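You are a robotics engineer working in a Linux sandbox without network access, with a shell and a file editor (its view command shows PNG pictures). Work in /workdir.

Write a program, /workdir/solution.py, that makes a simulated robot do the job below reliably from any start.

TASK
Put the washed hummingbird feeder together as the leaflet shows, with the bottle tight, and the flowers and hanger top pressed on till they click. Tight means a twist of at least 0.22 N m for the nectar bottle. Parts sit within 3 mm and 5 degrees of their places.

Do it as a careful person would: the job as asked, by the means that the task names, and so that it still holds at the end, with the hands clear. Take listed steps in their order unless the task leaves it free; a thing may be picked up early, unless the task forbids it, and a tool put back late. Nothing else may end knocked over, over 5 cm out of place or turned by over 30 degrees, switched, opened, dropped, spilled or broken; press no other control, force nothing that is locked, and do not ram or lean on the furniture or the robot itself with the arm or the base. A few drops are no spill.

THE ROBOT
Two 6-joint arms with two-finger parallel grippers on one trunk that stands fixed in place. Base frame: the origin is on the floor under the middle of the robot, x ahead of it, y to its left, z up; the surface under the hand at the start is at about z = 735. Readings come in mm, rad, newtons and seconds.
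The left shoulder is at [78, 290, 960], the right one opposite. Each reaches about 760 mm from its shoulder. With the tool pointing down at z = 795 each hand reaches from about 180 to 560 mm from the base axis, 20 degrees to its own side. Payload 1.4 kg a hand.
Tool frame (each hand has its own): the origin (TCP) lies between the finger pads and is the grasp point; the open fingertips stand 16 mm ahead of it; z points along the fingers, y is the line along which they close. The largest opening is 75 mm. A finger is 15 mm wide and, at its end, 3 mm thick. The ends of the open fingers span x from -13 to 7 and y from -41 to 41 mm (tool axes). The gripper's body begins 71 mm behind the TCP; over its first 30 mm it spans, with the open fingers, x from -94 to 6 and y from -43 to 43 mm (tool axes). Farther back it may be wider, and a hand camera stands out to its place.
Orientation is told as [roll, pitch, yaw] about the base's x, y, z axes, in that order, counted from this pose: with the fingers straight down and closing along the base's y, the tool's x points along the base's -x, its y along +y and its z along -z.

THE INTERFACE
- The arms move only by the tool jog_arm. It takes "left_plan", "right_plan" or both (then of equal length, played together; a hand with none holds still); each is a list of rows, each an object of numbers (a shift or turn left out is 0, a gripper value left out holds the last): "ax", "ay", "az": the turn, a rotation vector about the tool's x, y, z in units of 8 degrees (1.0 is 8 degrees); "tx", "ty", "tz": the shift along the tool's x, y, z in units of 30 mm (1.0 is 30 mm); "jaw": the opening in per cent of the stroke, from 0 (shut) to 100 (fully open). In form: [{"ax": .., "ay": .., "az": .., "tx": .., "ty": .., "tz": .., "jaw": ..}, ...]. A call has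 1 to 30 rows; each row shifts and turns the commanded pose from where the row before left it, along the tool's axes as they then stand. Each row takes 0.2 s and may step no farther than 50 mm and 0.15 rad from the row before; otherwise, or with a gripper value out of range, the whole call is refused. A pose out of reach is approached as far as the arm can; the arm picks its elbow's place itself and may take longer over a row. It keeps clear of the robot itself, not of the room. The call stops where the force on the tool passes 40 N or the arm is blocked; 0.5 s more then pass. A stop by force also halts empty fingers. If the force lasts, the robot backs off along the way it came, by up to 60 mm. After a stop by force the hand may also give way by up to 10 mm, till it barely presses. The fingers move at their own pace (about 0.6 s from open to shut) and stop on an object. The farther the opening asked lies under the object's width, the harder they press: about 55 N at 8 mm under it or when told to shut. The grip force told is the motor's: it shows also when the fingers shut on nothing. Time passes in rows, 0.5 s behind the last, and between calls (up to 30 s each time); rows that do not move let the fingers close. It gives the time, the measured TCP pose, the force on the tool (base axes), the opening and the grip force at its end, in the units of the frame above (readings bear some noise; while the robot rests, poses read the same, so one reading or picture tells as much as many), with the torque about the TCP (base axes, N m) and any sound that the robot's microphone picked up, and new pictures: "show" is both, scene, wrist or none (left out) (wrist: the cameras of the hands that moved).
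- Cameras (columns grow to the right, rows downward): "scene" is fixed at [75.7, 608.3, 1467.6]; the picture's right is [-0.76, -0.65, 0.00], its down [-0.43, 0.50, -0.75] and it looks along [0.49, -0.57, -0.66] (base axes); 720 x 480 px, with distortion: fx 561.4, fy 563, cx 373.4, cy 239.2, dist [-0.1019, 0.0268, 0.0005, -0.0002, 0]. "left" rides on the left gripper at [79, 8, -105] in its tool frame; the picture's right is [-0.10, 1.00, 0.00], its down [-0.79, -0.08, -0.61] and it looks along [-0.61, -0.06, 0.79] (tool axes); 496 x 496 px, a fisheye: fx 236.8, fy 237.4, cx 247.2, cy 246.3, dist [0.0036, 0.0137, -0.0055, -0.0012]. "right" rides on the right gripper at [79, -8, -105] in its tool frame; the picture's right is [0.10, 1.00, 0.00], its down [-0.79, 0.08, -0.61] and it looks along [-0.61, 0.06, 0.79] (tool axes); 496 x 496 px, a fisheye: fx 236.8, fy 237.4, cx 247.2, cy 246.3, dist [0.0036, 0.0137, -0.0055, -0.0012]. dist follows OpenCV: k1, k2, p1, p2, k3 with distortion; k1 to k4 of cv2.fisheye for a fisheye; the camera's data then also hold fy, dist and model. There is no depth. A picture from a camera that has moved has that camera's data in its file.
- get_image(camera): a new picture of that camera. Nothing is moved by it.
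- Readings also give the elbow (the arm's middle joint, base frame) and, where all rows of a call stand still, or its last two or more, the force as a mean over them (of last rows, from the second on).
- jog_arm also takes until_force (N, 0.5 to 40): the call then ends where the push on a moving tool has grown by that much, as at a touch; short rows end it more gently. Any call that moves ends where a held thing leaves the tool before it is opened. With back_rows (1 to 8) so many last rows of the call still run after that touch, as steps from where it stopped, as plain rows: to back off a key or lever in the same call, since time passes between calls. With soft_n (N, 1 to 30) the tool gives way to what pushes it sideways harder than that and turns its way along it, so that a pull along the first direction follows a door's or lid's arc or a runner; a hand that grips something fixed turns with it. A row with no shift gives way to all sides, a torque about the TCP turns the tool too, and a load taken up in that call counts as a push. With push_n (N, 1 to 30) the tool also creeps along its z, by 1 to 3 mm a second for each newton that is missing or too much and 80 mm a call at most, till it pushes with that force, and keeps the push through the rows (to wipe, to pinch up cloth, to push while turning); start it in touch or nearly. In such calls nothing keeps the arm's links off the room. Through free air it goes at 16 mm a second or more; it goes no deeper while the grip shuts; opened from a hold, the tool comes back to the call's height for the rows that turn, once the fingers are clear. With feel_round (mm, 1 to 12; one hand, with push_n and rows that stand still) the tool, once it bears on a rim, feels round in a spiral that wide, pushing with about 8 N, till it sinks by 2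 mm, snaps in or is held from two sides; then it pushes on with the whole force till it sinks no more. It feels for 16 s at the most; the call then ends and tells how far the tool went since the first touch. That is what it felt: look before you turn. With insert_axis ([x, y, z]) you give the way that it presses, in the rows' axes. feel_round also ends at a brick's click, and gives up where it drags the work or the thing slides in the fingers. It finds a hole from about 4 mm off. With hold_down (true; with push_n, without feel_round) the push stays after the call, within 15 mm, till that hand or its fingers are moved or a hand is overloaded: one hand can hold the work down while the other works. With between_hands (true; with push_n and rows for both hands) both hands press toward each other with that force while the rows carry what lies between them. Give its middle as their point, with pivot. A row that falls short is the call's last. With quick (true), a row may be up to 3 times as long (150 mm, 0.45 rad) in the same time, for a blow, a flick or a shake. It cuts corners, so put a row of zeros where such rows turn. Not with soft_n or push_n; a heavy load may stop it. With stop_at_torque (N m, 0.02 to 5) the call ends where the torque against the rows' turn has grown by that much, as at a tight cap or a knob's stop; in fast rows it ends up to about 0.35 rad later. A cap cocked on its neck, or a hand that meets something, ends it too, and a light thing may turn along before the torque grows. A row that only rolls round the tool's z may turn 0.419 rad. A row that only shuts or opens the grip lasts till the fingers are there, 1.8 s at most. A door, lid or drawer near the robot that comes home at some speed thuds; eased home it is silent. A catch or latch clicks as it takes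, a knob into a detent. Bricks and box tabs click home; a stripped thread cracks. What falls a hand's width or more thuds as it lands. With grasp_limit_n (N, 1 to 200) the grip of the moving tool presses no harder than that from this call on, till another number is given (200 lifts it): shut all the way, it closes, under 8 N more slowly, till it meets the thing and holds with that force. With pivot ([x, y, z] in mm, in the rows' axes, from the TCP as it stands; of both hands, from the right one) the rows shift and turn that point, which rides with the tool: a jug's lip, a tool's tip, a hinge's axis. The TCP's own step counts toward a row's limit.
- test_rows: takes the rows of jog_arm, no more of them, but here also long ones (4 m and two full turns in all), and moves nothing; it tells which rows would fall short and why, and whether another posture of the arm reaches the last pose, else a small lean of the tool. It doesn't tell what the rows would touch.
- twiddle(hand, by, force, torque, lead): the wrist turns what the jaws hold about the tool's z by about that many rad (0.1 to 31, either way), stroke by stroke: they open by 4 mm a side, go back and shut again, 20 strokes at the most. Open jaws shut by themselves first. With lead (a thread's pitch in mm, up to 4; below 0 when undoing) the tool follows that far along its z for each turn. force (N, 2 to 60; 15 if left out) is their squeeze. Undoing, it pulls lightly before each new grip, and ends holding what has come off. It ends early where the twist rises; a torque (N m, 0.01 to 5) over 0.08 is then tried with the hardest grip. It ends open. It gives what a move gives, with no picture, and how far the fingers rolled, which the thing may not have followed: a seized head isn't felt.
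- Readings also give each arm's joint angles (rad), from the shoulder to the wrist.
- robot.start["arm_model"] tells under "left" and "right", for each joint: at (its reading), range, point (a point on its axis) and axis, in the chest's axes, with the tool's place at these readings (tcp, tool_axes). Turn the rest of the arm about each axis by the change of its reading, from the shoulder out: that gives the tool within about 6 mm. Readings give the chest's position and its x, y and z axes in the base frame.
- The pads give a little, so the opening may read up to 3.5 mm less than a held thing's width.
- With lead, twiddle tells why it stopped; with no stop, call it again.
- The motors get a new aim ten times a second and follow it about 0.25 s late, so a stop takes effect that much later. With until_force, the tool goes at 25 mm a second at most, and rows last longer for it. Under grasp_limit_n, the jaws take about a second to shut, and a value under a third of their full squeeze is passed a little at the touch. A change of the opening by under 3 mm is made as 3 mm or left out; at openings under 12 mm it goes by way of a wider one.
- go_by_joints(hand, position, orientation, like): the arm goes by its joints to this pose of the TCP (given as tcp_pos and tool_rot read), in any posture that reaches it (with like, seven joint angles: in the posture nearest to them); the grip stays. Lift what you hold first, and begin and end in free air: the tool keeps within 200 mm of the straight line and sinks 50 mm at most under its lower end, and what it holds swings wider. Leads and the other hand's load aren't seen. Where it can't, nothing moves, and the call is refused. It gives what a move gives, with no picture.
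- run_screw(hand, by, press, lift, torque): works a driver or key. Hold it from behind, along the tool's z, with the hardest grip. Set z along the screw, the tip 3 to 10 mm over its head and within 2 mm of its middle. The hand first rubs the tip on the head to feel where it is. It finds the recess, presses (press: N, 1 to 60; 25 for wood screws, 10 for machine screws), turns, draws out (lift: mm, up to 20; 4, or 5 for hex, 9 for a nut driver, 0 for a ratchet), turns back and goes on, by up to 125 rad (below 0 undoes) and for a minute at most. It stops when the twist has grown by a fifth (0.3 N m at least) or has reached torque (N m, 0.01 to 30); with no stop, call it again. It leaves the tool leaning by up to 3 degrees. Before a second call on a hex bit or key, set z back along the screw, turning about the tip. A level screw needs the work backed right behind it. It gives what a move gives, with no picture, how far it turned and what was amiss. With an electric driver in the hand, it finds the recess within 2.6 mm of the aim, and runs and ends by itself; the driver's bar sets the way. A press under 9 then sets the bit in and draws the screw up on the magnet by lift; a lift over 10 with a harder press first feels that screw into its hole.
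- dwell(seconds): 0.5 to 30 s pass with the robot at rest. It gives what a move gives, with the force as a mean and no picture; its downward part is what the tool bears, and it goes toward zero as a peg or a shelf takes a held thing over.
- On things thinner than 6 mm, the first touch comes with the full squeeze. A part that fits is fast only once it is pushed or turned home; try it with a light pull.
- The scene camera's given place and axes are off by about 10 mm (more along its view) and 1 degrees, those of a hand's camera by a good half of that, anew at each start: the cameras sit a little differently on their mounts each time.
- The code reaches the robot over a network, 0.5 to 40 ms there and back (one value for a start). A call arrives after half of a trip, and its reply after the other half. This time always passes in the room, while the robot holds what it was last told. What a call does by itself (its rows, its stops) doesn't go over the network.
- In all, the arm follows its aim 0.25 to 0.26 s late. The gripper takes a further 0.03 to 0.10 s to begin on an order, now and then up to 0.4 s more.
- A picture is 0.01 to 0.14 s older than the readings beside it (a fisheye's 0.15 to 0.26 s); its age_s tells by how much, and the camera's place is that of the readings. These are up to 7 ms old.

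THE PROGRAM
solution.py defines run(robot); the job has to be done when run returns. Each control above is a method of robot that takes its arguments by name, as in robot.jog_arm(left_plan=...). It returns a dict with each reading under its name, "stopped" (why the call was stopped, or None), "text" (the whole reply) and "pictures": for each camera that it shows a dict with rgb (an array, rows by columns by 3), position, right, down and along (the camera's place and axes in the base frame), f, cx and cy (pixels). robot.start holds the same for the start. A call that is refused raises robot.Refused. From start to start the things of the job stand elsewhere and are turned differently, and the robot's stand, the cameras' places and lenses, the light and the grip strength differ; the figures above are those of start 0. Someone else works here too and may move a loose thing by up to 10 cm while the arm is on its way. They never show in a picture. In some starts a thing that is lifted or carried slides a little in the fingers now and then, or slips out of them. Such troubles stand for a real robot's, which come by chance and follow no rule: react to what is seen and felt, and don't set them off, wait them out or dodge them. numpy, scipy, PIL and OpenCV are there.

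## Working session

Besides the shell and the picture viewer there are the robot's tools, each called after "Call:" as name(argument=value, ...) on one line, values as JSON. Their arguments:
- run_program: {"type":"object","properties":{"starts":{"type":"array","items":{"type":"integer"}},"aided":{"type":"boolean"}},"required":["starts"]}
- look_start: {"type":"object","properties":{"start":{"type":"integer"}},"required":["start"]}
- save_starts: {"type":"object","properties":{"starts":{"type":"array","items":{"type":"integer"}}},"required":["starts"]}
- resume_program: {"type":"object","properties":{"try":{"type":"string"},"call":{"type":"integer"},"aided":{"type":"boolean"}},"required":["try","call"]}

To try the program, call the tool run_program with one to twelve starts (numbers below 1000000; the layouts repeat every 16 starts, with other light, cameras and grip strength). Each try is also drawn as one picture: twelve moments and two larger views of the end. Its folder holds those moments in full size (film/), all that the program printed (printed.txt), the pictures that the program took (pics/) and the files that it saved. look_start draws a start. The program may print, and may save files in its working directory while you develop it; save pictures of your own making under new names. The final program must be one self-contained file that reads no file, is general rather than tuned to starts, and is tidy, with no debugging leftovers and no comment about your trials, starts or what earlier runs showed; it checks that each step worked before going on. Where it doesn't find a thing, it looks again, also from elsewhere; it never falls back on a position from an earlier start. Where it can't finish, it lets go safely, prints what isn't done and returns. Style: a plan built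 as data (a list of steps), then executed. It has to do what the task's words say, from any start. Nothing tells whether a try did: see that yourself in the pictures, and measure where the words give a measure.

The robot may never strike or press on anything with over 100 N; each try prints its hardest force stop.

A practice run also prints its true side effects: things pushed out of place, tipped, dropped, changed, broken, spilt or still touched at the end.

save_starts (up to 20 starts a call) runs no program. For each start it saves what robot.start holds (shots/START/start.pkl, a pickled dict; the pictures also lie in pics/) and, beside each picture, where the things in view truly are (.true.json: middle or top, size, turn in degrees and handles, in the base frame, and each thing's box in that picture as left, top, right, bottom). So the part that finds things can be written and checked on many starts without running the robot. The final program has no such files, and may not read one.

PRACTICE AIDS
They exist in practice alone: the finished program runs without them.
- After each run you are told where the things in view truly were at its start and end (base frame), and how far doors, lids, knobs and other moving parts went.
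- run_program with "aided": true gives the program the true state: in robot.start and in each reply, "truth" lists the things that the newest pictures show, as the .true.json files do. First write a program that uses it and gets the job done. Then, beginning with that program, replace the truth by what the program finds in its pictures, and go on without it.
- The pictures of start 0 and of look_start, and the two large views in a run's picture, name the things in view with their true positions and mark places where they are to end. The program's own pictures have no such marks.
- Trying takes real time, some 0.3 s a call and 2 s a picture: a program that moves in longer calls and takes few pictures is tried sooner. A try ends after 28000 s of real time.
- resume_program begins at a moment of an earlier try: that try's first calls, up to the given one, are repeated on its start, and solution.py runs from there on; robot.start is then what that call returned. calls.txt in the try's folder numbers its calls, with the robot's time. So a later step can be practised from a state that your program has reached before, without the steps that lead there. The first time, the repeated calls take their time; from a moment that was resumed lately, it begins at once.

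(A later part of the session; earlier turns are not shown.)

```bash
cd /workdir; cat dev/src/f_*.py
```

```text
from g_find import *  # dev
# ---------------------------------------------------------------------------
# Choosing grips and ways
# ---------------------------------------------------------------------------

# Where a part can be pinched: the middle, the width, the closing axis (None: any level one),
# how far the fingertips may pass the middle, and the cost of that pinch.
Pinch = namedtuple("Pinch", "middle width axis depths cost")
PINCHES = {
    "dish": [Pinch(42 * Z, 21.8, None, (10, 14), 0)],
    "perch": [Pinch(8.5 * Z, 15.9, Y, (2, 3.5, 5), 0), Pinch(10.5 * Z, 15.9, X, (1.5, 3), 1.5), Pinch(7.5 * Z, 15, Z, (2, 5), 1),
              Pinch((29.1, 0, 3.4), 37.4, Y, (1.5,), 4), Pinch((29.1, 12, 3.4), 6.8, X, (1.5,), 5), Pinch((29.1, -12, 3.4), 6.8, X, (1.5,), 5)],
    "cover": [Pinch(17 * Z, 38, None, (1, 2.5, 4), 0)],
    "flower": [Pinch(14 * Z, 28.3, None, (3, 5, 7), 0), Pinch(3 * Z, 17.4, None, (2, 3.5, 5), 0.5), Pinch(-5 * Z, 17.4, None, (8, 9.5, 11), 0.5)],
    "bottle": [Pinch(98 * Z, 55, None, (10, 16), 0), Pinch(72 * Z, 55, None, (10, 16), 0.3)],
    "hanger": [Pinch(4.5 * Z, 55, None, (0, 1, 2.5), 0)],
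}
# How a part can be let go on flat ground: axis and angle of its tilt, the tilt that it falls to, the cost.
DROPS = {
    "perch": [(Y, 0, 0, 0), (Y, -20, 0, 1), (Y, 20, 0, 1), (X, -20, 0, 1), (X, 20, 0, 1), (Y, -90, -90, 1), (Y, -110, -90, 2)],
    "cover": [(Y, 0, 0, 0)],
    "flower": [(Y, 0, 0, 0), (Y, 65, 65, 0.5), (Y, 90, 65, 1), (Y, 98, 65, 1.5), (Y, 105, 65, 3)],
    "bottle": [(Y, 0, 0, 1), (Y, 90, 90, 1)],
    "hanger": [(Y, 0, 0, 0), (Y, 30, 0, 1), (Y, 55, 0, 2)],
}
PAD = Solid(np.vstack([box((back, 6), (-50, 50), (z,)) for z, back, _ in FINGER[:4]]))  # what the shutting fingers sweep
Grips = namedtuple("Grips", "poses widths costs")
Leg = namedtuple("Leg", "cost arm pick put width goal")  # tool poses; goal is None where the part is set down on the way
SLACK = 14  # how much wider than a part the fingers open
LIFT = 30.0
REGRIP = 3.0  # the cost of setting a part down on the way
SITE_RADIUS = 122.0
TURNS = {**FOLD, "dish": 1}  # like positions that are as good as each other


@lru_cache(None)
def grips(kind):
    """Tool poses in the part's frame, but for those that its symmetry repeats.

    A grip costs less the farther the hand may be off before the pads miss their hold or meet a wider piece."""
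    shape, rows = SHAPES[kind], []
    for pinch in PINCHES[kind]:
        axes = about(2, rad(np.arange(0, 360 / TURNS[kind], 15))) @ Y if pinch.axis is None else [pinch.axis, -pinch.axis]
        for y, depth in itertools.product(axes, pinch.depths):
            z = -Z if abs(y[2]) < 0.5 else X
            R = np.c_[np.cross(y, z), y, z] @ about(1, rad(np.arange(0, 360, 5)))
            poses = frame(R, pinch.middle - R @ [1 - 0.5 * depth, 0, TIP - depth])
            hand = apply(poses, hand_skin(int(pinch.width) + 5))
            core = pinch.middle + np.outer(np.arange(-20, 20, 0.5), Z)
            core = core[shape.distance(core + y * (pinch.width / 2 - 1.6)) < 0]
            margins = [-PAD.distance(apply(inv(poses), core)).min(1)]
            margins += [s.distance(hand).min(1) for s in shape.solids if abs((s.corners - pinch.middle) @ y).max() > pinch.width / 2 + 3]
            margin = np.min(margins, axis=0)
            good = (shape.distance(hand).min(1) > 1) & (margin > 1.2)
            good[good] = make_hand(int(pinch.width) + 5).distance(apply(inv(poses[good]), part_skin(kind))).min(1) > 0
            rows += [(T, pinch.width, pinch.cost + 5 / m - 1) for T, m in zip(poses[good], margin[good].clip(max=5))]
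    return Grips(*map(np.array, zip(*rows)))


def spins(kind, pose):
    """The poses that look like this one; for a round part, one of them has its y axis level."""
    first = np.arctan2(pose[2, 1], pose[2, 0]) if kind in ROUND else 0
    return pose @ frame(about(2, first + 2 * np.pi * np.arange(TURNS[kind]) / TURNS[kind]))


def strain(arm, poses):
    """What it costs the arm to be near its limits; infinite beyond them."""
    q = inverse(shift(-arm.root - arm.flaws[12:]) @ poses) - arm.flaws[:6]
    free = np.minimum(q - LOWEST, HIGHEST - q).min(-1)
    free[free > 0.05] = arm.leeway(q[free > 0.05])
    cost = 12 * np.maximum(0.3 - free, 0) + 3 * np.maximum(1.0 - q[..., 2], 0) ** 2 + 0.3 * q[..., 4] ** 2 + 0.05 * q[..., 5] ** 2
    return np.where(free > 0.05, cost, np.inf)


def crowding(room):
    """What it costs the hand to have so little room; infinite where it has none."""
    return np.where(room > 1.2, 0.3 * np.maximum(4 - room, 0) + 0.04 * np.maximum(12 - room, 0), np.inf)


def backed(poses, by=LIFT):
    """Where a hand comes from to reach these poses."""
    return shift(by * unit(Z - poses[..., :3, 2])) @ poses


def rough_effort(arm, kind, poses, ground, hover=None):
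    """For each pose of a part on bare ground and each grip, the arm's strain and the hand's height over the ground.

    With hover, the hand comes straight down from that height."""
    options = grips(kind)
    heights = np.einsum("ni,gij->ngj", poses[:, 2], options.poses)
    room = np.zeros(heights.shape[:2])
    for width in np.unique(options.widths):
        points, g = hand_skin(int(width + SLACK)), options.widths == width
        room[:, g] = (heights[:, g, :3] @ points[ConvexHull(points).vertices].T).min(-1) + heights[:, g, 3] - np.reshape(ground, (-1, 1))
    n, g = np.nonzero(room > 1.2)
    tools, cost = poses[n] @ options.poses[g], np.full(room.shape, np.inf)
    cost[n, g] = strain(arm, tools) + 0.3 * strain(arm, backed(tools) if hover is None else shift(Z * hover) @ tools)
    return cost, room


def effort(world, arm, kind, poses, ignore, hover=None):
    """What it costs to have the hand on a part amid everything else, for each of its poses and each grip."""
    options, cost = grips(kind), rough_effort(arm, kind, poses, TABLE_TOP, hover)[0]
    for back, slack, weight in ((0, SLACK, 1), (0, 3, 0), (12, SLACK, 0)):
        for width in np.unique(options.widths):
            pairs = np.argwhere((cost < np.inf) & (options.widths == width))
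            for first in range(0, len(pairs), 200):
                n, g = pairs[first:first + 200].T
                room = world.room(backed(poses[n] @ options.poses[g], back), hand_skin(int(width + slack)), ignore, most=12)
                cost[n, g] += crowding(room if weight else np.where(room > 1.2, 12, 0))
    n, g = np.nonzero(cost < np.inf)
    if len(n):
        cost[n, g] += 2.5 * (world.room(poses[n] @ options.poses[g], GAZE, ignore, most=1) < 0)
    return cost


def elbow_room(world, part, p):
    """How far a part, with its middle over these points, is from the others and from the mat's edge."""
    room = abs(world.off_mat(p)) + 12
    for other in world.parts:
        if other is not part:
            room = np.minimum(room, norm((p - other.middle)[:, :2], axis=1) - other.shape.radius)
    return room - part.shape.radius


def free_spots(world, part):
    """Places to set a part down: between the arms, and near and far for each of them."""
    p = np.mgrid[300:640:10, -440:441:10, :1].reshape(3, -1).T.astype(float)
    p[:, 2] = world.ground(p)
    room = np.minimum(elbow_room(world, part, p), norm(p - world.site[:3, 3], axis=1) - SITE_RADIUS + 25 - part.shape.radius)
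    wishes = [(320, 0), (330, 240), (330, -240), (500, 270), (500, -270)]
    costs = [norm(p[:, :2] - wish, axis=1) + 3 * np.maximum(45 - room, 0) + 1e4 * (room < 15) for wish in wishes]
    return np.unique([p[cost.argmin()] for cost in costs if cost.min() < 1e4], axis=0)


def stops(world, part):
    """Ways to set a part down: its pose when let go, the cost, which rest it comes to, and whether that is the same."""
    kind, rows = part.kind, []
    for spot, (axis, tilt, rest, cost), yaw in itertools.product(free_spots(world, part), DROPS[kind], range(0, 360, 15)):
        for spin in (0, 180) if kind in ROUND and tilt else (0,):
            R = about(2, rad(yaw)) @ rot(axis * rad(tilt)) @ about(2, rad(spin))
            at = np.r_[-(R @ part.shape.middle)[:2], -(part.shape.corners @ R[2]).min()]
            rows.append((frame(R, spot + at), cost, (*spot, rest, yaw * (rest != 0 or kind not in ROUND)), tilt == rest))
    poses, costs, rests, stays = map(np.array, zip(*rows))
    return poses, costs, np.unique(rests, axis=0, return_inverse=True)[1].ravel(), stays


def slant(kind):
    """What each grip's lean costs in fitting a part: a leaning hand sees its seat badly and is too soft to press."""
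    lean = np.degrees(np.arccos(-grips(kind).poses[:, 2, 2].clip(-1, 1)))
    return 0.035 * lean + 0.5 * np.maximum(lean - 27, 0) * (kind not in ("dish", "bottle"))


def plan_leg(world, arms, part, goals=(), hover=LIFT, shake=0.0):
    """The first move on the cheapest way of a part to one of the goals; with no goals, to any free spot.

    shake varies the costs, so that another try takes another grip."""
    kind, options = part.kind, grips(part.kind)
    own = options.costs + shake * np.random.default_rng(int(1000 * shake)).random(len(options.costs))
    sources = spins(kind, part.pose)
    ends = np.array([pose for goal in goals for pose in spins(kind, goal)]).reshape(-1, 4, 4)
    picks = {arm: effort(world, arm, kind, sources, [part]) + own for arm in arms}
    if min(cost.min() for cost in picks.values()) == np.inf:
        return None
    puts = {arm: effort(world, arm, kind, ends, world.carried(part), hover) + slant(kind) for arm in arms}
    exact = {arm: np.ones(len(ends), bool) for arm in arms}

    def cheapest():
        while True:
            totals = np.array([picks[arm].min(0) + puts[arm].min(0, initial=np.inf) for arm in arms])
            a, g = np.unravel_index(totals.argmin(), totals.shape)
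            if totals[a, g] == np.inf:
                return None
            arm = arms[a]
            n = puts[arm][:, g].argmin()
            if exact[arm][n]:
                goal = n // TURNS[kind] if n < len(goals) * TURNS[kind] else None
                return Leg(totals[a, g], arm, sources[picks[arm][:, g].argmin()] @ options.poses[g], ends[n] @ options.poses[g], options.widths[g], goal)
            puts[arm][n], exact[arm][n] = effort(world, arm, kind, ends[n:n + 1], [part])[0] + costs[n - len(ends)], True

    leg = cheapest()
    if kind not in DROPS or (leg and leg.cost < 1.5 * REGRIP):
        return leg
    poses, costs, rests, stays = stops(world, part)
    there = {}
    for arm in arms:
        cost, room = rough_effort(arm, kind, poses, world.ground(poses[:, :3, 3]))
        there[arm] = cost + crowding(room)
    onward = np.full(rests.max() + 1, np.inf)  # the cost from each rest on
    for _ in range(3):
        for arm in arms:
            finish = np.vstack([puts[arm], there[arm] + (costs + onward[rests])[:, None]]).min(0)
            np.minimum.at(onward, rests[stays], REGRIP + (there[arm][stays] + own + finish).min(1))
    costs = costs + (onward[rests] if len(goals) else 0)
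    ends = np.concatenate([ends, poses])
    for arm in arms:
        puts[arm], exact[arm] = np.vstack([puts[arm], there[arm] + costs[:, None]]), np.r_[exact[arm], np.zeros(len(poses), bool)]
    return cheapest()


def drag_way(world, part):
    """Shifts, cell by cell, that take a part a stretch toward a free place within easy reach."""
    cell = 5.0
    p = part.middle + np.mgrid[-50:51, -70:71, :1].reshape(3, -1).T * cell
    p = p[world.ground(p) <= world.ground(part.middle)]
    room = np.minimum(elbow_room(world, part, p), LEAFLET.distance(apply(inv(world.mat), p)) - part.shape.radius)
    far = world.stretch(p)
    toll = 1 + 0.3 * np.maximum(22 - room, 0) + 0.1 * np.maximum(far - 690, 0)
    links = KDTree(p).sparse_distance_matrix(KDTree(p), 2.3 * cell).multiply(toll)
    start = norm(p - part.middle, axis=1).argmin()
    cost, before = dijkstra(links, indices=start, return_predecessors=True)
    cost += 20 * (np.maximum(abs(far - 450) - 150, 0) + np.maximum(32 - room, 0) + np.maximum(25 - norm(p - p[start], axis=1), 0))
    way = [cost.argmin()]
    while way[0] != start:
        way.insert(0, before[way[0]])
    way = p[way] - p[start]
    return way[np.cumprod(norm(way, axis=1) < 80) > 0]


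def crown(part):
    """The middle of what is highest on a part."""
    p = apply(part.pose, part.shape.corners)
    top = p[p[:, 2] > p[:, 2].max() - 0.08 * part.shape.radius]
    return np.r_[(top.min(0) + top.max(0))[:2] / 2, p[:, 2].max()]


def plan_drag(world, part, way):
    """The arm, its pose with a corner of the shut fingertips on the part's crown, and the loose parts in its way or sight."""
    tips = box((-4.3, 6), (-2.5, 2.5), (TIP,))
    azimuth, lean, roll = rad(np.array(np.meshgrid(range(-20, 21, 10), np.arange(35, 63, 2.5), (-65, -55, -45, 45, 55, 65))).reshape(3, -1))
    others = [other for other in world.loose() if other is not part and norm(other.middle - part.middle) < 300]
    points, found = np.vstack([hand_skin(0), GAZE]), []
    for arm in world.arms:
        R = upright(azimuth + np.arctan2(*(part.middle - arm.root)[1::-1]), lean, roll)
        p = apply(frame(R), tips)
        poses = frame(R, crown(part) - p[np.arange(len(p)), p[..., 2].argmin(1)])
        along = [shift(move - 4 * Z) @ poses for move in way[[0, len(way) // 2, -1]]]
        cost = strain(arm, shift(Z * 25) @ poses) + 3 * lean + 6 * abs(roll) + world.shake * world.rng.random(len(poses))
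        cost += sum(strain(arm, T) + crowding(world.room(T, hand_skin(0), world.loose())) for T in along)
        for k in np.argsort(cost)[:60]:
            swept = np.vstack([apply(T[k], points) for T in along])
            blocking = [other for other in others if other.shape.distance(apply(inv(other.pose), swept)).min() < 4]
            found.append((cost[k] + 8 * len(blocking), arm, poses[k], blocking))
    cost, arm, pose, blocking = min(found, key=lambda option: option[0])
    log("drag", part.kind, part.middle, arm.name, cost, way[-1], angle(pose[:3, 2], -Z), pose[:3, 0], arm.joints(pose).round(2).tolist(), [b.kind for b in blocking])  # dev
    if cost == np.inf:
        raise Mishap(f"the {part.kind} is out of reach")
    return arm, pose, blocking


def resting_place(world, arm):
    """The best pose in which to set the held part down, with the grip as it is."""
    part = arm.held
    if part is world.dish:
        poses = world.site @ frame(about(2, rad(np.arange(0, 360, 15))))
        costs = np.zeros(len(poses))
    else:
        poses, costs = stops(world, part)[:2]
        poses, costs = np.concatenate([spins(part.kind, pose) for pose in poses]), np.repeat(costs, TURNS[part.kind])
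    tools, points = poses @ inv(arm.in_hand), hand_skin(round(arm.width + SLACK))
    lowest = (tools[:, 2, :3] @ points[ConvexHull(points).vertices].T).min(1) + tools[:, 2, 3]
    drops = np.maximum(world.ground(poses[:, :3, 3]) + 2 - lowest, 0)  # where the hand meets the ground first
    tools = shift(drops[:, None] * Z) @ tools
    costs = costs + drops + strain(arm, tools) + strain(arm, shift(Z * 20) @ tools)
    for k in np.argsort(costs)[:3000]:
        if costs[k] < np.inf and world.room(tools[k:k + 1], points, world.carried(part))[0] > 1:
            return shift(drops[k] * Z) @ poses[k]
    raise Mishap(f"there is no place for the {part.kind}")


def raised(arm, q, rise, pull):
    """Joint angles for the hand higher up and nearer to the shoulder; where they are out of reach, the shoulder alone lifts it."""
    T = arm.tool(q)
    straight = arm.joints(shift(Z * rise + pull * unit((arm.root - T[:3, 3]) * [1, 1, 0])) @ T)
    return next((p for p in (straight, q - np.eye(6)[1] * rise / 400) if rise > 0 and arm.leeway(p) > min(arm.leeway(q), 0.03) and p[2] > min(q[2], EASY_ELBOW) - 0.05), q)


def route(world, arm, goal):
    """Joint angles that take the hand, and what it holds, to the goal clear of everything."""
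    ends, points, carried = np.array([arm.q, arm.joints(goal)]), hand_skin(round(arm.width)), []
    if arm.held:
        carried = world.carried(arm.held)
        points = np.vstack([points, *(apply(arm.in_hand @ inv(arm.held.pose) @ part.pose, part_skin(part.kind)) for part in carried)])
    tools = arm.tool(ends)
    rooms = world.room(tools, points, carried)
    lead = (tools[:, 2, 3] - tools[:, 2, 3].min()) * (rooms > 24)  # an end that is high and free needs less of a rise
    best, most = None, -np.inf
    for rise, pull in ((0, 0), (30, 0), (30, 20), (70, 10), (70, 50), (130, 30), (130, 90), (190, 120)):
        first, last = (raised(arm, q, rise - ahead, pull) for q, ahead in zip(ends, lead))
        legs = ((ends[0], first, 18), (first, last, 30), (last, ends[1], 18))
        path = np.vstack([sweep(a, b, pace) for a, b, pace in legs if pace == 30 or (a != b).any()])
        checked = np.vstack([(np.vstack([arm.q, path[:-1]]) + path) / 2, path])
        poses = arm.tool(checked)
        need = np.min([room + 0.25 * norm(gap(T, poses) * [1, 1, 1, 100, 100, 100], axis=1) for room, T in zip(rooms, tools)], 0) - 3
        room = world.room(poses, points, carried)
        spare = (room - np.minimum(need, 22)).min()
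        if spare > most and (room > np.minimum(need - 6, 6)).all() and arm.leeway(checked).min() > min(arm.leeway(ends[0]), 0) - 0.03:
            best, most = path, spare
        if most > 0:
            break
    if best is None:
        raise Mishap("there is no clear way")
    return best


def home(arm):
    return frame(DOWN, (240, 450 * arm.side, 975))


def is_home(arm):
    return norm(gap(arm.pose, home(arm))[:3]) < 40


def go(world, arm, goal):
    """Takes the hand to the goal, with the other one out of the way."""
    for each in sorted(world.arms, key=lambda each: each is arm):
        if each.adrift and world.room(each.pose[None], hand_skin(round(each.width)), [each.held])[0] > 10:
            each.anchor()
        if each is arm or not is_home(each):
            each.travel(route(world, each, goal if each is arm else home(each)))
```

```bash
cd /workdir; cat dev/src/g_*.py dev/src/h_*.py
```

```text
from e_world import *  # dev
# ---------------------------------------------------------------------------
# Finding the mat and the coloured parts
# ---------------------------------------------------------------------------

# How many there are, their colour, the tilts at which they rest on flat ground, the most they lean, and their marks:
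# the middle of a piece that shows as a patch of colour, and how thick that may be from its middle to its edge.
Looks = namedtuple("Looks", "count colour rests leans marks")
LOOKS = {
    "perch": Looks(6, GREEN, (0,), 180, {7.5: (4, 13)}),
    "flower": Looks(6, YELLOW, (0, 65, 180), 180, {11: (4, 18)}),
    "cover": Looks(1, RED, (0,), 35, {7: (18, 90)}),
    "hanger": Looks(1, RED, (0,), 125, {8: (8, 33)}),
    "bottle": Looks(1, RED, (0, 90), 105, {7.5: (5, 30), 128: (2.5, 9)}),
}
SIGHT = 430.0  # parts farther from the camera than this are not judged


def tints(view):
    """The pixels of each plastic's colour. Yellow in the shade has nearly the hue of the wood, but is stronger."""
    h, s, v = cv2.split(view.hsv)
    return {GREEN: (75 < h) & (h < 175) & (s > 0.17) & (v > 0.06),
            YELLOW: (25 < h) & (h < 68) & (s > 0.2) & (v > 0.2) & ((h + 18 * s - 4 * v > 45) | (h > 42) & (v > 0.8)),
            RED: ((h - 335) % 360 < 37) & (s > 0.16) & (v > 0.25)}


def find_mat(views, dish):
    """The rectangle that holds most grey and least wood in the views, seen from above."""
    step, cells = 3.0, np.arange(-200, 201)
    points = apply(shift(dish[:3, 3]), np.stack(np.meshgrid(cells * step, cells * step, [0], indexing="ij"), -1).reshape(-1, 3))
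    votes = np.zeros((2, len(points)))
    for view in views:
        h, s, v = view.sample(view.hsv, view.project(points).reshape(len(cells), -1, 2)).reshape(-1, 3).T
        weight = view.sees(points) / norm(points - view.pose[:3, 3], axis=1) ** 6
        votes += weight * np.array([(s < 0.25) & (v > 0.3), (s > 0.25) & (abs(h - 30) < 10)])
    grey = ((votes[0] - votes[1]) / (votes.sum(0) + 700.0 ** -6)).reshape(len(cells), -1)
    found = []
    for yaw in np.arange(-15, 15.1, 0.25):
        level = cv2.warpAffine(grey, cv2.getRotationMatrix2D((200, 200), -yaw, 1), grey.shape)
        held = cv2.blur(level, tuple(int(n) for n in MAT_HALF[::-1] // step * 2 + 1))
        at = cells[list(np.unravel_index(held.argmax(), held.shape))] * step
        found.append((held.max(), shift(dish[:3, 3]) @ turn(Z * rad(yaw)) @ shift(*at, 0)))
    return max(found, key=lambda pair: pair[0])[1]


def screen(view, world, *sought):
    """Lets everything known, but for the parts sought, stand in the way of the view."""
    view.screens[1:] = [(LEAFLET, world.mat, 0)] + [(p.shape, p.pose, 0.5) for p in world.parts if p not in sought]


def paint(view, shape, pose, margin=0):
    """The pixels that a shape's opaque solids cover."""
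    mask = np.zeros(view.rgb.shape[:2], np.uint8)
    for solid, colour in zip(shape.solids, shape.colours):
        if colour != CLEAR:
            outline = cv2.convexHull(np.rint(view.project(apply(pose, solid.corners)) * 8).astype(np.int32))
            cv2.fillConvexPoly(mask, outline, 1, shift=3)
    return cv2.dilate(mask, np.ones((2 * margin + 1,) * 2, np.uint8)) > 0


@lru_cache(None)
def grains(kind):
    """Points that fill a part's coloured surface, and the size of a cell that they fill."""
    shape = SHAPES[kind]
    cell = shape.radius / 11
    p = shape.middle + np.mgrid[-15:16, -15:16, -15:16].reshape(3, -1).T * cell * 0.75
    depth = np.min([s.distance(p) for s, colour in zip(shape.solids, shape.colours) if colour != CLEAR], axis=0)
    return p[(depth < -0.1 * cell) & (depth > -cell)], cell


def veiled(eyes, p):
    """Which points of the bottle each eye sees through its milky body."""
    t = (np.array([40, 75, 112])[:, None, None] - p[:, 2]) / (eyes[..., 2] - p[:, 2] + 1e-9)
    return ((t > 0) & (norm(p[:, :2] + t[..., None] * (eyes - p)[..., :2], axis=-1) < 28)).any(0)


def overlap(view, gain, kind, poses, place):
    """For each pose of a part near the place, the sum of gain under its silhouette, and the silhouette's area."""
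    points, cell = grains(kind)
    pitch = cell * view.focal[0] / norm(place - view.pose[:3, 3])
    corner, size = view.project(place) - 32 * pitch, 64
    coarse = view.sample(cv2.GaussianBlur(gain, (0, 0), 0.3 * pitch), corner + pitch * np.mgrid[:size, :size].transpose(2, 1, 0))
    cells = np.clip(np.rint((view.project(apply(poses, points)) - corner) / pitch), 0, size - 1).astype(int) @ (1, size)
    covered = np.zeros((len(poses), size * size), np.float32)
    np.put_along_axis(covered, cells, 1, 1)
    if kind == "bottle":  # what lies behind its body cannot speak against it, and the small pin tells much
        plain = ~veiled(apply(inv(poses), view.pose[None, :3, 3]), points)
        np.put_along_axis(covered, cells * (~plain & (coarse.ravel()[cells] < 0)), 0, 1)
        pin = (cv2.dilate(coarse, None) + coarse).ravel()[cells[:, points[:, 2] > 120]].mean(1)
        return (covered @ coarse.ravel() + 7 * pin) * pitch ** 2, (covered.sum(1) + 14) * pitch ** 2
    return covered @ coarse.ravel() * pitch ** 2, covered.sum(1) * pitch ** 2


@lru_cache(None)
def families(kind):
    """Sets of orientations: whether they rest flat, how many of unlike axis are worth a try, and the orientations."""
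    looks, spin = LOOKS[kind], about(2, rad(np.arange(0, 360, 5)))
    sets = [(True, 3 if 0 < tilt < 180 else 1, spin @ about(0, rad(tilt))) for tilt in looks.rests]
    propped = spin[::6, None] @ about(0, rad(min(22, looks.leans / 3))) @ spin[::12 if kind in ROUND else 3]
    others = Rotation.random(400, 0).as_matrix()
    others = others[np.degrees(np.arccos(others[:, 2, 2])) < looks.leans]
    return sets + [(False, 2, propped.reshape(-1, 3, 3))] * (kind != "bottle") + [(False, 4, others)] * (kind != "cover")


def guesses(view, world, gain, kind, mark, pixel):
    """(pose, whether it rests flat) for the ways in which a part whose mark shows at the pixel fills the gain."""
    rng, shape = np.random.default_rng(0), SHAPES[kind]
    ground = world.ground(view.on_level([pixel], MAT_TOP + 8)[0])
    for rests, count, R in families(kind):
        T = frame(R, view.on_level([pixel], ground - apply(frame(R), shape.corners - mark * Z)[..., 2:].min(1)))
        scores = overlap(view, gain, kind, T @ shift(-mark * Z), T[0, :3, 3])[0]
        scores[LEAFLET.distance(apply(inv(world.mat) @ T @ shift(-mark * Z), shape.corners[::5])).min(1) < -12] = -np.inf
        for _ in range(count):
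            if scores.max() == -np.inf:
                break
            best = T[scores.argmax()]
            scores[R[:, :, 2] @ best[:3, 2] > np.cos(rad(25 if count == 2 else 45))] = -np.inf
            for deg in (10, 5, 2.5):
                moves = rng.normal(size=(40, 6)) * np.r_[[deg * min(shape.radius / 50, 1.2)] * 2, 0, [rad(deg) * (not rests)] * 2, rad(deg)]
                moves[0] = 0
                near = frame(rot(moves[:, 3:]) @ best[:3, :3], best[:3, 3] + moves[:, :3])
                best = near[overlap(view, gain, kind, near @ shift(-mark * Z), best[:3, 3])[0].argmax()]
            yield best @ shift(-mark * Z), rests


def oddness(kind, pose):
    """How much it speaks against a pose that it is far from those in which the part rests."""
    off = min(abs(angle(pose[:3, 2], Z) - tilt) for tilt in LOOKS[kind].rests)
    return np.interp(off, (2, 6, 30, 60, 100, 130), (0, 0.1, 0.15, 0.4, 0.4, 0.6))


def identify(view, world, kind, mark, pixel, gain, known=None):
    """The part of this kind that best explains the colour at a pixel, or None."""
    shape, eye = SHAPES[kind], view.pose[:3, 3]
    place = view.on_level([pixel], MAT_TOP + 8)[0]

    def judge(pose, rests, tries):
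        cov = spread((3, 3, 6), 0, swing(Z, unit(apply(pose, shape.middle) - eye))) + spread(0, (0, 0, 20 * (kind in ROUND)), pose)
        fit = best_fit([view], shape, pose, cov + spread(0, (0.7, 0.7, 5) if rests else 250 / (shape.radius + 10)), tries)
        total, area = overlap(view, gain, kind, fit.pose[None], apply(fit.pose, shape.middle))
        return fit, (fit.score - 0.25) * fit.count, total[0], area[0], rests

    def ranked(found):
        edges, colour = (max(1, *(f[k] for f in found)) for k in (1, 2))
        return sorted(found, key=lambda f: oddness(kind, f[0].pose) - f[1] / edges - f[0].score - 1.5 * f[2] / colour)

    found = [judge(*guess, 1) for guess in guesses(view, world, gain, kind, mark, pixel)]
    found += [judge(known.pose, known.tilt < 2, 4)] if known else []
    if not found:
        return None
    found = ranked(found)
    again = [(f[0].pose, f[4]) for f in found[:3]]
    if angle(found[0][0].pose[:3, 2], Z) > 110:  # seen along its hole, it looks much the same either way up
        again.append((found[0][0].pose @ shift(mark * Z) @ turn(X * np.pi) @ shift(-mark * Z), False))
    found = ranked(found + [judge(*guess, 4) for guess in again])
    fit, _, total, area, _ = found[0]
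    S["found"] = found  # dev
    log("    guess", kind, place, [(round(angle(f[0].pose[:3, 2], Z)), int(100 * f[0].score), round(f[1]), round(f[2])) for f in found[:6]], total / area, fit.count)  # dev
    if fit.score > 0.35 and total > 0.1 * area:
        doubt = norm(place - eye) / 600 + oddness(kind, fit.pose) / 3 + 0.5 * np.mean(~view.sees(apply(fit.pose, shape.corners)))
        return Part(kind, fit.pose, fit.score + 0.2 * min(total / area, 1) - doubt)


def bedded(world, part, eye):
    """The part's pose, slid along the line of sight until it rests on what is under it."""
    slides = np.arange(-14, 14.1, 0.5)
    poses = shift(slides[:, None] * unit(part.middle - eye)) @ part.pose
    room = world.room(poses, part_skin(part.kind), [part], most=8)
    return poses[np.argmin(abs(room) + 0.05 * abs(slides))]


def take_stock(world, view, held=None, recheck=()):
    """Brings the loose parts in the view up to date: forgets those that are gone, adds those that are new."""
    eye = view.pose[:3, 3]
    pixels = np.indices(view.rgb.shape[:2]).transpose(1, 2, 0)[..., ::-1]
    blocked = paint(view, *view.screens[0][:2], 3) | ~view.inside(pixels)
    masks = tints(view)
    for part in world.loose():
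        screen(view, world, part)
        distance = norm(part.middle - eye)
        if part not in (held, *recheck) and distance < SIGHT and view.sees(apply(part.pose, grains(part.kind)[0])).mean() > 0.7:
            near = cv2.dilate(masks[LOOKS[part.kind].colour].astype(np.uint8), np.ones((int(3000 / distance) + 1,) * 2))
            if near[paint(view, part.shape, part.pose) & ~blocked].mean() < (0.1 if part.kind == "bottle" else 0.4):
                log("  gone", part.kind, part.middle)  # dev
                world.forget(part)
    for colour, mask in masks.items():
        kinds = [kind for kind, looks in LOOKS.items() if looks.colour == colour]
        free = cv2.morphologyEx(mask.astype(np.uint8), cv2.MORPH_CLOSE, np.ones((3, 3), np.uint8))
        free = cv2.drawContours(free, cv2.findContours(free, cv2.RETR_EXTERNAL, cv2.CHAIN_APPROX_NONE)[0], -1, 1, -1) > 0
        unknown = blocked.copy()
        for part in world.parts:
            if part not in recheck and part.kind in kinds and (eye - part.middle) @ view.pose[:3, 2] < 0:
                unknown |= paint(view, part.shape, part.pose, 5)
        free &= ~unknown
        if not free.any():
            continue
        # A patch is worth a closer look only where a part on the table could show.
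        places = view.on_level(pixels[free], MAT_TOP + 25 * (colour == RED))
        screen(view, world, *world.loose())
        likely = free.copy()
        likely[free] = (abs(apply(inv(world.mat), places)[:, :2] + (40, 0)) < (330, 560)).all(1) & (norm(places - eye, axis=1) < SIGHT)
        likely[likely] = view.sees(places[likely[free]])
        others = np.any([m for c, m in masks.items() if c != colour], axis=0)
        for _ in range(10):
            depth = cv2.distanceTransform(free.astype(np.uint8), cv2.DIST_L2, 5) * likely
            pixel = np.unravel_index(cv2.GaussianBlur(depth, (0, 0), 1.5).argmax(), depth.shape)[::-1]
            thick = depth[pixel[::-1]]
            if thick < 2.8:
                break
            place = view.on_level([pixel], MAT_TOP + 12)
            gain = np.where(free, 1, np.where(unknown | others, -0.1, -1)).astype(np.float32)
            size = thick * norm(place - eye) / view.focal[0]
            screen(view, world, *recheck)
            parts = []
            for kind in kinds:
                known = [p for p in recheck if p.kind == kind and norm(p.middle - place) < p.shape.radius + 25]
                parts += [identify(view, world, kind, mark, pixel, gain, *known[:1])
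                          for mark, (least, most) in LOOKS[kind].marks.items() if least < size < most]
            if part := max(filter(None, parts), key=lambda p: p.merit, default=None):
                unknown |= paint(view, part.shape, part.pose, 3)
                note(world, part, eye)
            free &= ~unknown
            likely &= norm(pixels - pixel, axis=-1) > 1.5 * thick + 2


def note(world, seen, eye):
    """Files a sighting under the part that it must be; the better sighting counts."""
    same = sorted(world.loose(seen.kind), key=lambda p: norm(p.middle - seen.middle))
    if same and norm(same[0].middle - seen.middle) < 0.9 * seen.shape.radius:
        part = same[0]
    elif sum(p.kind == seen.kind for p in world.parts) < LOOKS[seen.kind].count:
        part = Part(seen.kind, seen.pose, -np.inf)
        world.parts.append(part)
    elif same:
        part = min(same, key=lambda p: p.merit)
    else:
        return
    log("  seen", seen.kind, seen.middle, seen.tilt, seen.merit, "was", part.merit)  # dev
    if seen.merit > part.merit:
        part.pose, part.seen, part.merit = seen.pose, seen.pose, seen.merit
        part.pose = bedded(world, part, eye)
from f_plan import *  # dev
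# ---------------------------------------------------------------------------
# Getting to know the arms: each looks at the dish from many postures
# ---------------------------------------------------------------------------


def find_mount(arm, picture):
    """Corrects the camera's place on the hand by where it sees the open fingers."""
    lever = np.eye(6)
    lever[:3, 3:] = np.cross(np.eye(3), arm.mount[:3, 3])
    fit = best_fit([View(picture, arm.mount)], make_hand(round(arm.width)), np.eye(4), lever @ spread(5, 0.5) @ lever.T, 8)
    if fit.score > 0.5:
        arm.mount = inv(fit.pose) @ arm.mount
    log("mount", arm.name, fit.score, gap(np.eye(4), fit.pose))  # dev


def search_dish(view, doubt):
    """The dish's pose, sought all over the middle of the table; doubt is the camera's error in degrees."""
    starts = [shift(x, y, MAT_TOP) @ turn(Z * rad(yaw)) for x in range(410, 720, 70) for y in range(-280, 281, 70) for yaw in (0, 30)]
    fit = max((fit_shape([view], SHAPES["dish"], T, spread((25, 25, 6 * doubt), (doubt, doubt, 10))) for T in starts), key=lambda f: f.score)
    log("search", fit.score, fit.count, fit.pose[:3, 3])  # dev
    if fit.score > 0.33 and fit.count > 100:
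        return frame(about(2, heading(fit.pose)), (*fit.pose[:2, 3], MAT_TOP))


def find_dish(robot, world):
    picture = robot.get_image(camera="scene")["pictures"]["scene"]
    dish = search_dish(View(picture, camera_pose(picture)), 0.8)
    for y, arm in itertools.product((150, 0, 250), world.arms):
        if dish is None:
            go(world, arm, frame(upright(rad(-25 * arm.side), rad(35)), (430, y * arm.side, 970)))
            dish = search_dish(arm.look(), 3)
    if dish is None:
        raise Mishap("the dish was not found")
    world.dish.pose, world.mat = dish, shift(dish[:3, 3] - 50 * X)


def at_ease(arm, poses, leeway):
    """Whether the arm takes these poses with so much leeway, and with readings that can be trusted."""
    q = arm.joints(poses)
    return (arm.leeway(q) > leeway) & (q[..., 2] > EASY_ELBOW)


def vantages(world, arm, count):
    """Tool poses from which the camera sees the dish, as unlike in the joints as can be, the most ordinary first."""
    low = max(world.floor, MAT_TOP) + 40
    place = world.rng.uniform((270, -170, low), (620, 430, low + 130), (40000, 3)) * (1, arm.side, 1)
    azimuth, lean, roll = world.rng.uniform((-0.7, -0.2, -np.pi), (0.7, 1, np.pi), (len(place), 3)).T
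    T = frame(upright(azimuth + np.arctan2(*(place - arm.root).T[1::-1]), lean, roll), place)
    eye = T @ arm.mount
    seen = apply(inv(eye), [world.dish.middle])[:, 0]
    good = (abs(unit(seen)[:, 0]) < 0.45) & (abs(unit(seen)[:, 1] + 0.45) < 0.17) & (seen[:, 2] > 150)
    good &= (unit(eye[:, :3, 3] - world.dish.middle)[:, 2] > 0.5) & at_ease(arm, T, 0.15)
    T = T[good][np.argsort(np.maximum(norm(seen[good], axis=1), 340), kind="stable")[:500]]
    T = T[world.room(T, hand_skin(75)) > 20]
    q = arm.joints(T) * [2.5, 2, 2, 1.5, 1.5, 0.7]
    chosen = [np.argmin(norm(q - np.median(q, 0), axis=1))] if len(T) else []
    while 0 < len(chosen) < count:
        chosen.append(np.argmax(norm(q[:, None] - q[chosen], axis=2).min(1)))
    order = chosen[:1]
    while left := [k for k in chosen if k not in order]:
        order.append(min(left, key=lambda k: norm(q[k] - q[order[-1]])))
    return T[order]


def solve_flaws(arm, mount, rounds):
    """Sets the arm's flaws so that all sightings (joint angles, dish from the camera) of each round agree.

    The first round's dish fixes the frame; a later one may lie a little off. Gives its pose and the worst misfit."""
    q, seen, number = map(np.array, zip(*[(*sighting, k) for k, (_, sightings) in enumerate(rounds) for sighting in sightings]))
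    noise = np.repeat([1, rad(0.3)], 3) * np.maximum(norm(seen[:, :3, 3], axis=1, keepdims=True) / 300, 1)

    def unpack(x):
        moves = np.r_[0, 0, 0, x[21:]].reshape(-1, 3) @ np.diag([6, 6, 0, 0, 0, rad(2)])[[0, 1, 5]]
        dishes = np.array([nudge(dish, move) for (dish, _), move in zip(rounds, moves)])
        return USUAL_FLAWS + x[:15] * FLAW_SPREAD, nudge(np.eye(4), x[15:21] * np.repeat([0.7, rad(0.3)], 3)) @ mount, dishes

    def misfit(x):
        flaws, camera, dishes = unpack(x)
        return np.r_[(gap(dishes[number], arm.tool(q, flaws) @ camera @ seen) / noise).ravel(), x]

    result = least_squares(misfit, np.zeros(18 + 3 * len(rounds)), loss="soft_l1")
    arm.flaws, arm.mount, dishes = unpack(result.x)
    S["res"] = result.fun[:6 * len(q)].reshape(-1, 6)  # dev
    return dishes[-1], abs(result.fun[:6 * len(q)]).max()


def calibrate(world, arm):
    """Adds a round of sightings of the dish, where it now stands, to what is known of the arm."""
    before = arm.flaws, arm.mount
    dish = frame(about(2, heading(world.dish.pose)), (*world.dish.pose[:2, 3], MAT_TOP))
    sightings, found, worst = [], dish, 0
    arm.jaws(WIDEST)
    for pose in vantages(world, arm, 8):
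        with suppress(Mishap):
            go(world, arm, pose)
        view = arm.look()
        screen(view, world, world.dish)
        doubt = (spread(20, 4), 30) if len(sightings) < 3 and not arm.rounds else (spread(8, 2), 10)
        fit = best_fit([view], SHAPES["dish"], found, *doubt)
        log("  sighting", fit.score, fit.count, gap(found, fit.pose), round(norm(view.pose[:3, 3] - dish[:3, 3])))  # dev
        if fit.score > 0.4 and fit.count > 200:
            sightings.append((arm.q, inv(view.pose) @ fit.pose))
            found, worst = solve_flaws(arm, before[1], arm.rounds + [(dish, sightings)])
    log("flaws", arm.name, len(sightings), worst, str(S["res"].std(0)), str(np.degrees(arm.flaws[:6])), arm.flaws[12:], gap(dish, found))  # dev
    if len(sightings) < 5 or worst > 7:
        arm.flaws, arm.mount = before
        raise Mishap(f"the {arm.name} hand's sightings of the dish do not agree")
    arm.rounds.append((dish, sightings))
    world.put(world.dish, found)
```

```bash
cd /workdir; cat dev/src/i_*.py dev/src/k_*.py
```

```text
from h_start import *  # dev
# ---------------------------------------------------------------------------
# Looking: over the table, at one part, at what a hand holds, at the feeder
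# ---------------------------------------------------------------------------

# Hand places for a look over the table: x, y to the arm's side, z, azimuth to that side, lean.
LOOKOUTS = [(330, 400, 935, 10, 15), (520, 400, 935, 10, 35), (510, 110, 935, -20, 35), (330, 110, 935, -25, 15)]
FAR_LOOKOUTS = [(630, 250, 860, 0, 40), (610, 420, 860, 10, 40)]


def lookouts(arm, places, middle, rng=None):
    for place in places:
        x, y, z, azimuth, lean = place + (rng.uniform(-1, 1, 5) * (40, 90, 0, 30, 8) if rng else np.zeros(5))
        pose = frame(upright(rad(azimuth * arm.side), rad(lean)), (x, middle + y * arm.side, z))
        while not at_ease(arm, pose, 0.08) and pose[0, 3] > 250:
            pose = shift(10 * unit((arm.root - pose[:3, 3]) * [1, 1, 0])) @ pose
        yield pose


def survey(world):
    """Finds the mat and the parts, with both hands' cameras from above."""
    views, dish = [], world.dish.pose
    grey = apply(dish, np.mgrid[-120:121:8, -120:121:8, :1].reshape(3, -1).T)
    for arm in world.arms[::-1]:
        own = []
        for pose in lookouts(arm, LOOKOUTS, dish[1, 3]):
            with suppress(Mishap):
                go(world, arm, pose)
            own.append(arm.look())
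        colours = [view.sample(view.rgb, view.project(grey[view.sees(grey)])[None])[0] for view in own if view.sees(grey).any()]
        arm.white = np.median(np.vstack(colours), axis=0)
        for view in own:
            view.balance(arm.white)
        views += own
    world.mat, world.floor = find_mat(views, dish), TABLE_TOP
    for view in views:
        take_stock(world, view, recheck=world.loose())
    world.missed = apply(world.mat, (MAT_HALF[0], 0, 0))
    seek(world, LOOKS)
    log("mat", world.mat[:3, 3], np.degrees(heading(world.mat)), missing(world))  # dev


def missing(world):
    return [kind for kind, looks in LOOKS.items() if sum(part.kind == kind for part in world.parts) < looks.count]


def seek(world, kinds):
    """Looks from new places, beginning near where a part was last missed, until no part of these kinds is missing."""
    places = [(arm, pose) for arm in world.arms for pose in lookouts(arm, LOOKOUTS + FAR_LOOKOUTS, world.mat[1, 3], world.rng)]
    near = world.missed
    while places and set(kinds) & set(missing(world)):
        arm, pose = places.pop(int(np.argmin([norm((pose[:3, 3] - near)[:2]) for _, pose in places])))
        if world.room(pose[None], hand_skin(75))[0] > 20:
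            arm.jaws(WIDEST)
            go(world, arm, pose)
            take_stock(world, arm.look())


def look_at(world, arm, part):
    """Sees a loose part afresh, and what lies round it; tells whether it is still there."""
    part.merit, view = -np.inf, arm.look()
    take_stock(world, view, recheck=[part])
    if part.merit == -np.inf:
        screen(view, world, part)
        fit = best_fit([view], part.shape, part.pose, spread(6, 4) + spread(0, (0, 0, 20 * (part.kind in ROUND)), part.pose), 12)
        log("  by edges", part.kind, fit.score, fit.count, gap(part.pose, fit.pose))  # dev
        if fit.score > 0.42 and fit.count > 60:
            note(world, Part(part.kind, fit.pose, fit.score - 0.3), view.pose[:3, 3])
        elif view.sees(apply(part.pose, grains(part.kind)[0])).mean() < 0.5:
            raise Mishap(f"the {part.kind} is hidden")
        else:
            world.forget(part)
    return part in world.parts


def see(world, arm, part):
    """Sees the feeder or a loose part afresh."""
    if part is world.dish:
        see_feeder(world, arm.look(), part)
    elif not look_at(world, arm, part):
        raise Mishap(f"the {part.kind} is gone from its place")


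def sight_line(view, part):
    """Axes whose z runs from the camera to the part."""
    return swing(Z, unit(part.middle - view.pose[:3, 3]))


def follow_part(world, view, part, axes):
    """Brings a part's pose up to date. One view hardly tells its distance, so that is kept unless it has plainly slid."""
    screen(view, world, part)
    spin = spread(0, (0, 0, 12 * (part.kind in ROUND)), part.pose)
    near = best_fit([view], part.shape, part.pose, spread((1.5, 1.5, 0.15), 2, sight_line(view, part)) + spin, 3)
    far = best_fit([view], part.shape, part.pose, spread((4, 1, 4), (2, 10, 2), axes) + 4 * spin, 5)
    fit = far if far.score > near.score + 0.1 and far.count > max(0.6 * near.count, 40) else near
    log("    follow", part.kind, near.score, far.score, near.count, gap(part.pose, fit.pose))  # dev
    if fit.score < 0.25:
        raise Mishap(f"the {part.kind} is not where it should be")
    part.pose = fit.pose


def see_closely(world, arm, part):
    """Refines the pose of the feeder or a loose part that the fingers are near."""
    view = arm.look()
    if part is world.dish:
        see_feeder(world, view, part)
    else:
        follow_part(world, view, part, arm.pose)
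    sketch(view, [(part.shape, part.pose)], "close")  # dev


def see_held(world, arm, view):
    arm.held.pose = arm.pose @ arm.in_hand
    follow_part(world, view, arm.held, arm.pose)
    arm.in_hand = inv(arm.pose) @ arm.held.pose


def see_feeder(world, view, base, spun=False):
    """Brings the feeder's pose up to date, and that of one of its parts with the most care."""
    screen(view, world, *world.feeder)
    whole = Shape.joined([(part.shape, inv(base.pose) @ part.pose) for part in world.feeder])
    fit = best_fit([view], whole, base.pose, spread(3, (0.7, 0.7, 15 if spun else 2)), 8 if spun else 4)
    if fit.score < 0.4:
        starts = [shift(x, y, 0) @ base.pose @ turn(Z * rad(yaw))
                  for x, y in itertools.product((-70, -35, 0, 35, 70), repeat=2) for yaw in (0, 25, -25)]
        fit = max([fit] + [fit_shape([view], whole, T, spread((15, 15, 3), (1, 1, 10))) for T in starts], key=lambda f: f.score)
    log("    feeder", fit.score, fit.count, gap(base.pose, fit.pose))  # dev
    if fit.score < 0.3:
        raise Mishap("the feeder is not where it should be")
    world.put(base, fit.pose)
    if len(world.feeder) > 1:
        screen(view, world, base)
        fine = fit_shape([view], base.shape, base.pose, spread(0.5, (0.2, 0.2, 0.5)), search=False)
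        log("    fine", fine.score, fine.count, gap(base.pose, fine.pose))  # dev
        if fine.score > 0.4:
            world.put(base, fine.pose)
from j_hands import *  # dev
# ---------------------------------------------------------------------------
# The job
# ---------------------------------------------------------------------------

FAR = 670.0  # parts farther out than this are dragged nearer first


def burdens(world, part):
    """The loose parts that lie over a part."""
    raised = apply(shift(np.outer((8, 16, 24, 32), Z)) @ part.pose, part_skin(part.kind)).reshape(-1, 3)
    return [other for other in world.loose() if other is not part and other.shape.distance(apply(inv(other.pose), raised)).min() < 1.5]


def move(world, part, goals=(), seats=(), hover=LIFT, first=True):
    """Takes a part one leg on its way, or else what lies over it; tells whether there was a way."""
    if first and any(move(world, other, first=False) for other in burdens(world, part)):
        return True
    if part.failures > 2 or world.stretch(part.middle) > FAR:
        return False
    leg = plan_leg(world, world.arms, part, goals, hover, world.shake)
    if leg:
        log("leg", part.kind, part.middle, part.tilt, leg.arm.name, leg.cost, leg.goal, leg.put[:3, 3], angle(leg.pick[:3, 2], -Z), angle(leg.put[:3, 2], -Z))  # dev
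        pose = leg.put @ inv(leg.pick) @ part.pose
        part.failures += 1
        take(world, leg, part)
        part.failures = 0
        pose = aligned(part.kind, pose, leg.put @ leg.arm.in_hand)
        if seats and leg.goal is not None:
            fit_on(world, leg.arm, seats[leg.goal], pose)
        else:
            set_down(world, leg.arm, pose)
    return bool(leg)


def fetch(world, part, first=True):
    """Drags a part that cannot be pinched where it lies, or first shifts what is in the way of that."""
    way = drag_way(world, part)
    arm, pose, blocking = plan_drag(world, part, way)
    if not blocking:
        part.failures = 0
        drag(world, arm, part, pose, way)
    elif not any(move(world, other) for other in blocking):
        if not first:
            raise Mishap(f"the {part.kind} is hemmed in")
        fetch(world, blocking[0], False)


def in_the_way(world, place):
    """The loose parts that the feeder needs the room of, if it stands at the place."""
    return [part for part in world.loose() if norm((apply(part.pose, part.shape.corners) - place)[:, :2], axis=1).min() < SITE_RADIUS]


def choose_site(world):
    """A place between the arms, at the mat's near edge, with few parts in the way."""
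    sites = [world.mat @ shift(72 - MAT_HALF[0], y, 0) for y in np.arange(-200, 201, 5)]
    middle = np.mean([arm.root + arm.flaws[12:] for arm in world.arms], axis=0)
    return min(sites, key=lambda T: len(in_the_way(world, T[:3, 3])) + ((T[1, 3] - middle[1]) / 45) ** 2)


def handy_pegs(world, dish):
    """The free pegs that point toward the robot, if the dish had this pose."""
    return [k for k in world.free_seats("perch") if (dish @ turn(Z * k * np.pi / 3))[0, 0] < -0.4]


def dish_is_ready(world):
    there = norm(gap(world.dish.pose, world.site)[:3]) < 30
    return not world.free_seats("perch") or (there and handy_pegs(world, world.dish.pose))


def set_dish(world):
    """Stands the dish at the site, with free pegs toward the robot."""
    for part in in_the_way(world, world.site[:3, 3]):
        if move(world, part):
            return
    goals = [world.site @ turn(Z * rad(30 + 60 * k)) for k in range(6)]
    most = max(len(handy_pegs(world, goal)) for goal in goals)
    if not move(world, world.dish, [goal for goal in goals if len(handy_pegs(world, goal)) == most]):
        fetch(world, world.dish)


def install(world, kind):
    """Brings one part of the kind onto the feeder, or nearer to that."""
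    if not world.loose(kind):
        seek(world, [kind])
    for part in in_the_way(world, world.dish.pose[:3, 3]):
        if part.kind != kind and move(world, part):
            return
    numbers = handy_pegs(world, world.dish.pose) if kind == "perch" else world.free_seats(kind)
    seats = [(kind, number) for number in numbers]
    parts = sorted(world.loose(kind), key=lambda part: norm(part.middle - world.dish.middle))
    if not parts:
        raise Mishap(f"no {kind} is to be seen")
    if not any(move(world, part, [world.seat(*seat) for seat in seats], seats, JOINTS[kind].ledge + 24) for part in parts):
        fetch(world, parts[0])


def recover(world):
    """Has both hands empty and clear of the parts."""
    for arm in world.arms:
        if arm.held and arm.width > 5:
            lift(arm, 40)
            set_down(world, arm, resting_place(world, arm))
        elif arm.held or world.room(arm.pose[None], hand_skin(round(arm.width)))[0] < 8:
            world.forget(arm.held)
            let_go(world, arm)


def get_to_know(world):
    """Calibrates the arms on the dish where it first stands, and takes stock of the table."""
    world.floor = UNSEEN
    for arm in world.arms:
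        arm.rounds = []
        go(world, arm, home(arm))
    find_dish(world.arms[0].robot, world)
    for arm in world.arms:
        calibrate(world, arm)
    survey(world)
    world.site = choose_site(world)
    world.surveyed = True


def fine_tune(world):
    """Calibrates an arm again, in the low postures in which it is to work."""
    calibrate(world, min((arm for arm in world.arms if len(arm.rounds) < 2), key=is_home))


Step = namedtuple("Step", "name done act tries")


def fitting(name, kind, tries):
    return Step(name, lambda world: not world.free_seats(kind), lambda world: install(world, kind), tries)


PLAN = [
    Step("find the parts", lambda world: world.surveyed, get_to_know, 4),
    Step("set the dish ready", dish_is_ready, set_dish, 20),
    Step("tune the arms to the work", lambda world: all(len(arm.rounds) > 1 for arm in world.arms), fine_tune, 6),
    fitting("put the six perches on their pegs", "perch", 40),
    fitting("put the cover on the dish", "cover", 12),
    fitting("click the six flowers onto the cover", "flower", 50),
    fitting("set the bottle on the post", "bottle", 15),
    Step("screw the bottle tight", lambda world: world.tight, tighten, 30),
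    fitting("click the hanger top onto the bottle", "hanger", 15),
]


def execute(world):
    """Always works on the first step that is not done, until none is left or one has used up its tries."""
    left = {step.name: step.tries for step in PLAN}
    while step := next((step for step in PLAN if not step.done(world)), None):
        if not left[step.name]:
            break
        left[step.name] -= 1
        checkpoint(world, step.name)  # dev
        try:
            recover(world)
            step.act(world)
            world.shake = 0.0
        except Mishap as mishap:
            print(f"{step.name}: {mishap}")
            log("MISHAP", mishap)  # dev
            world.shake += 0.4


def withdraw(world):
    """Lets go of everything and takes both hands home."""
    for arm in world.arms * 3:
        with suppress(Mishap):
            recover(world)
        with suppress(Mishap):
            if arm.held:
                let_go(world, arm)
            if not is_home(arm):
                lift(arm, 20)
                go(world, arm, home(arm))


def run(robot):
    world = World([Arm(robot, name) for name in ("left", "right")])
    for arm in world.arms:
        find_mount(arm, robot.start["pictures"][arm.name])
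    execute(world)
    withdraw(world)
    for step in PLAN:
        if not step.done(world):
            print("Not done:", step.name)
```

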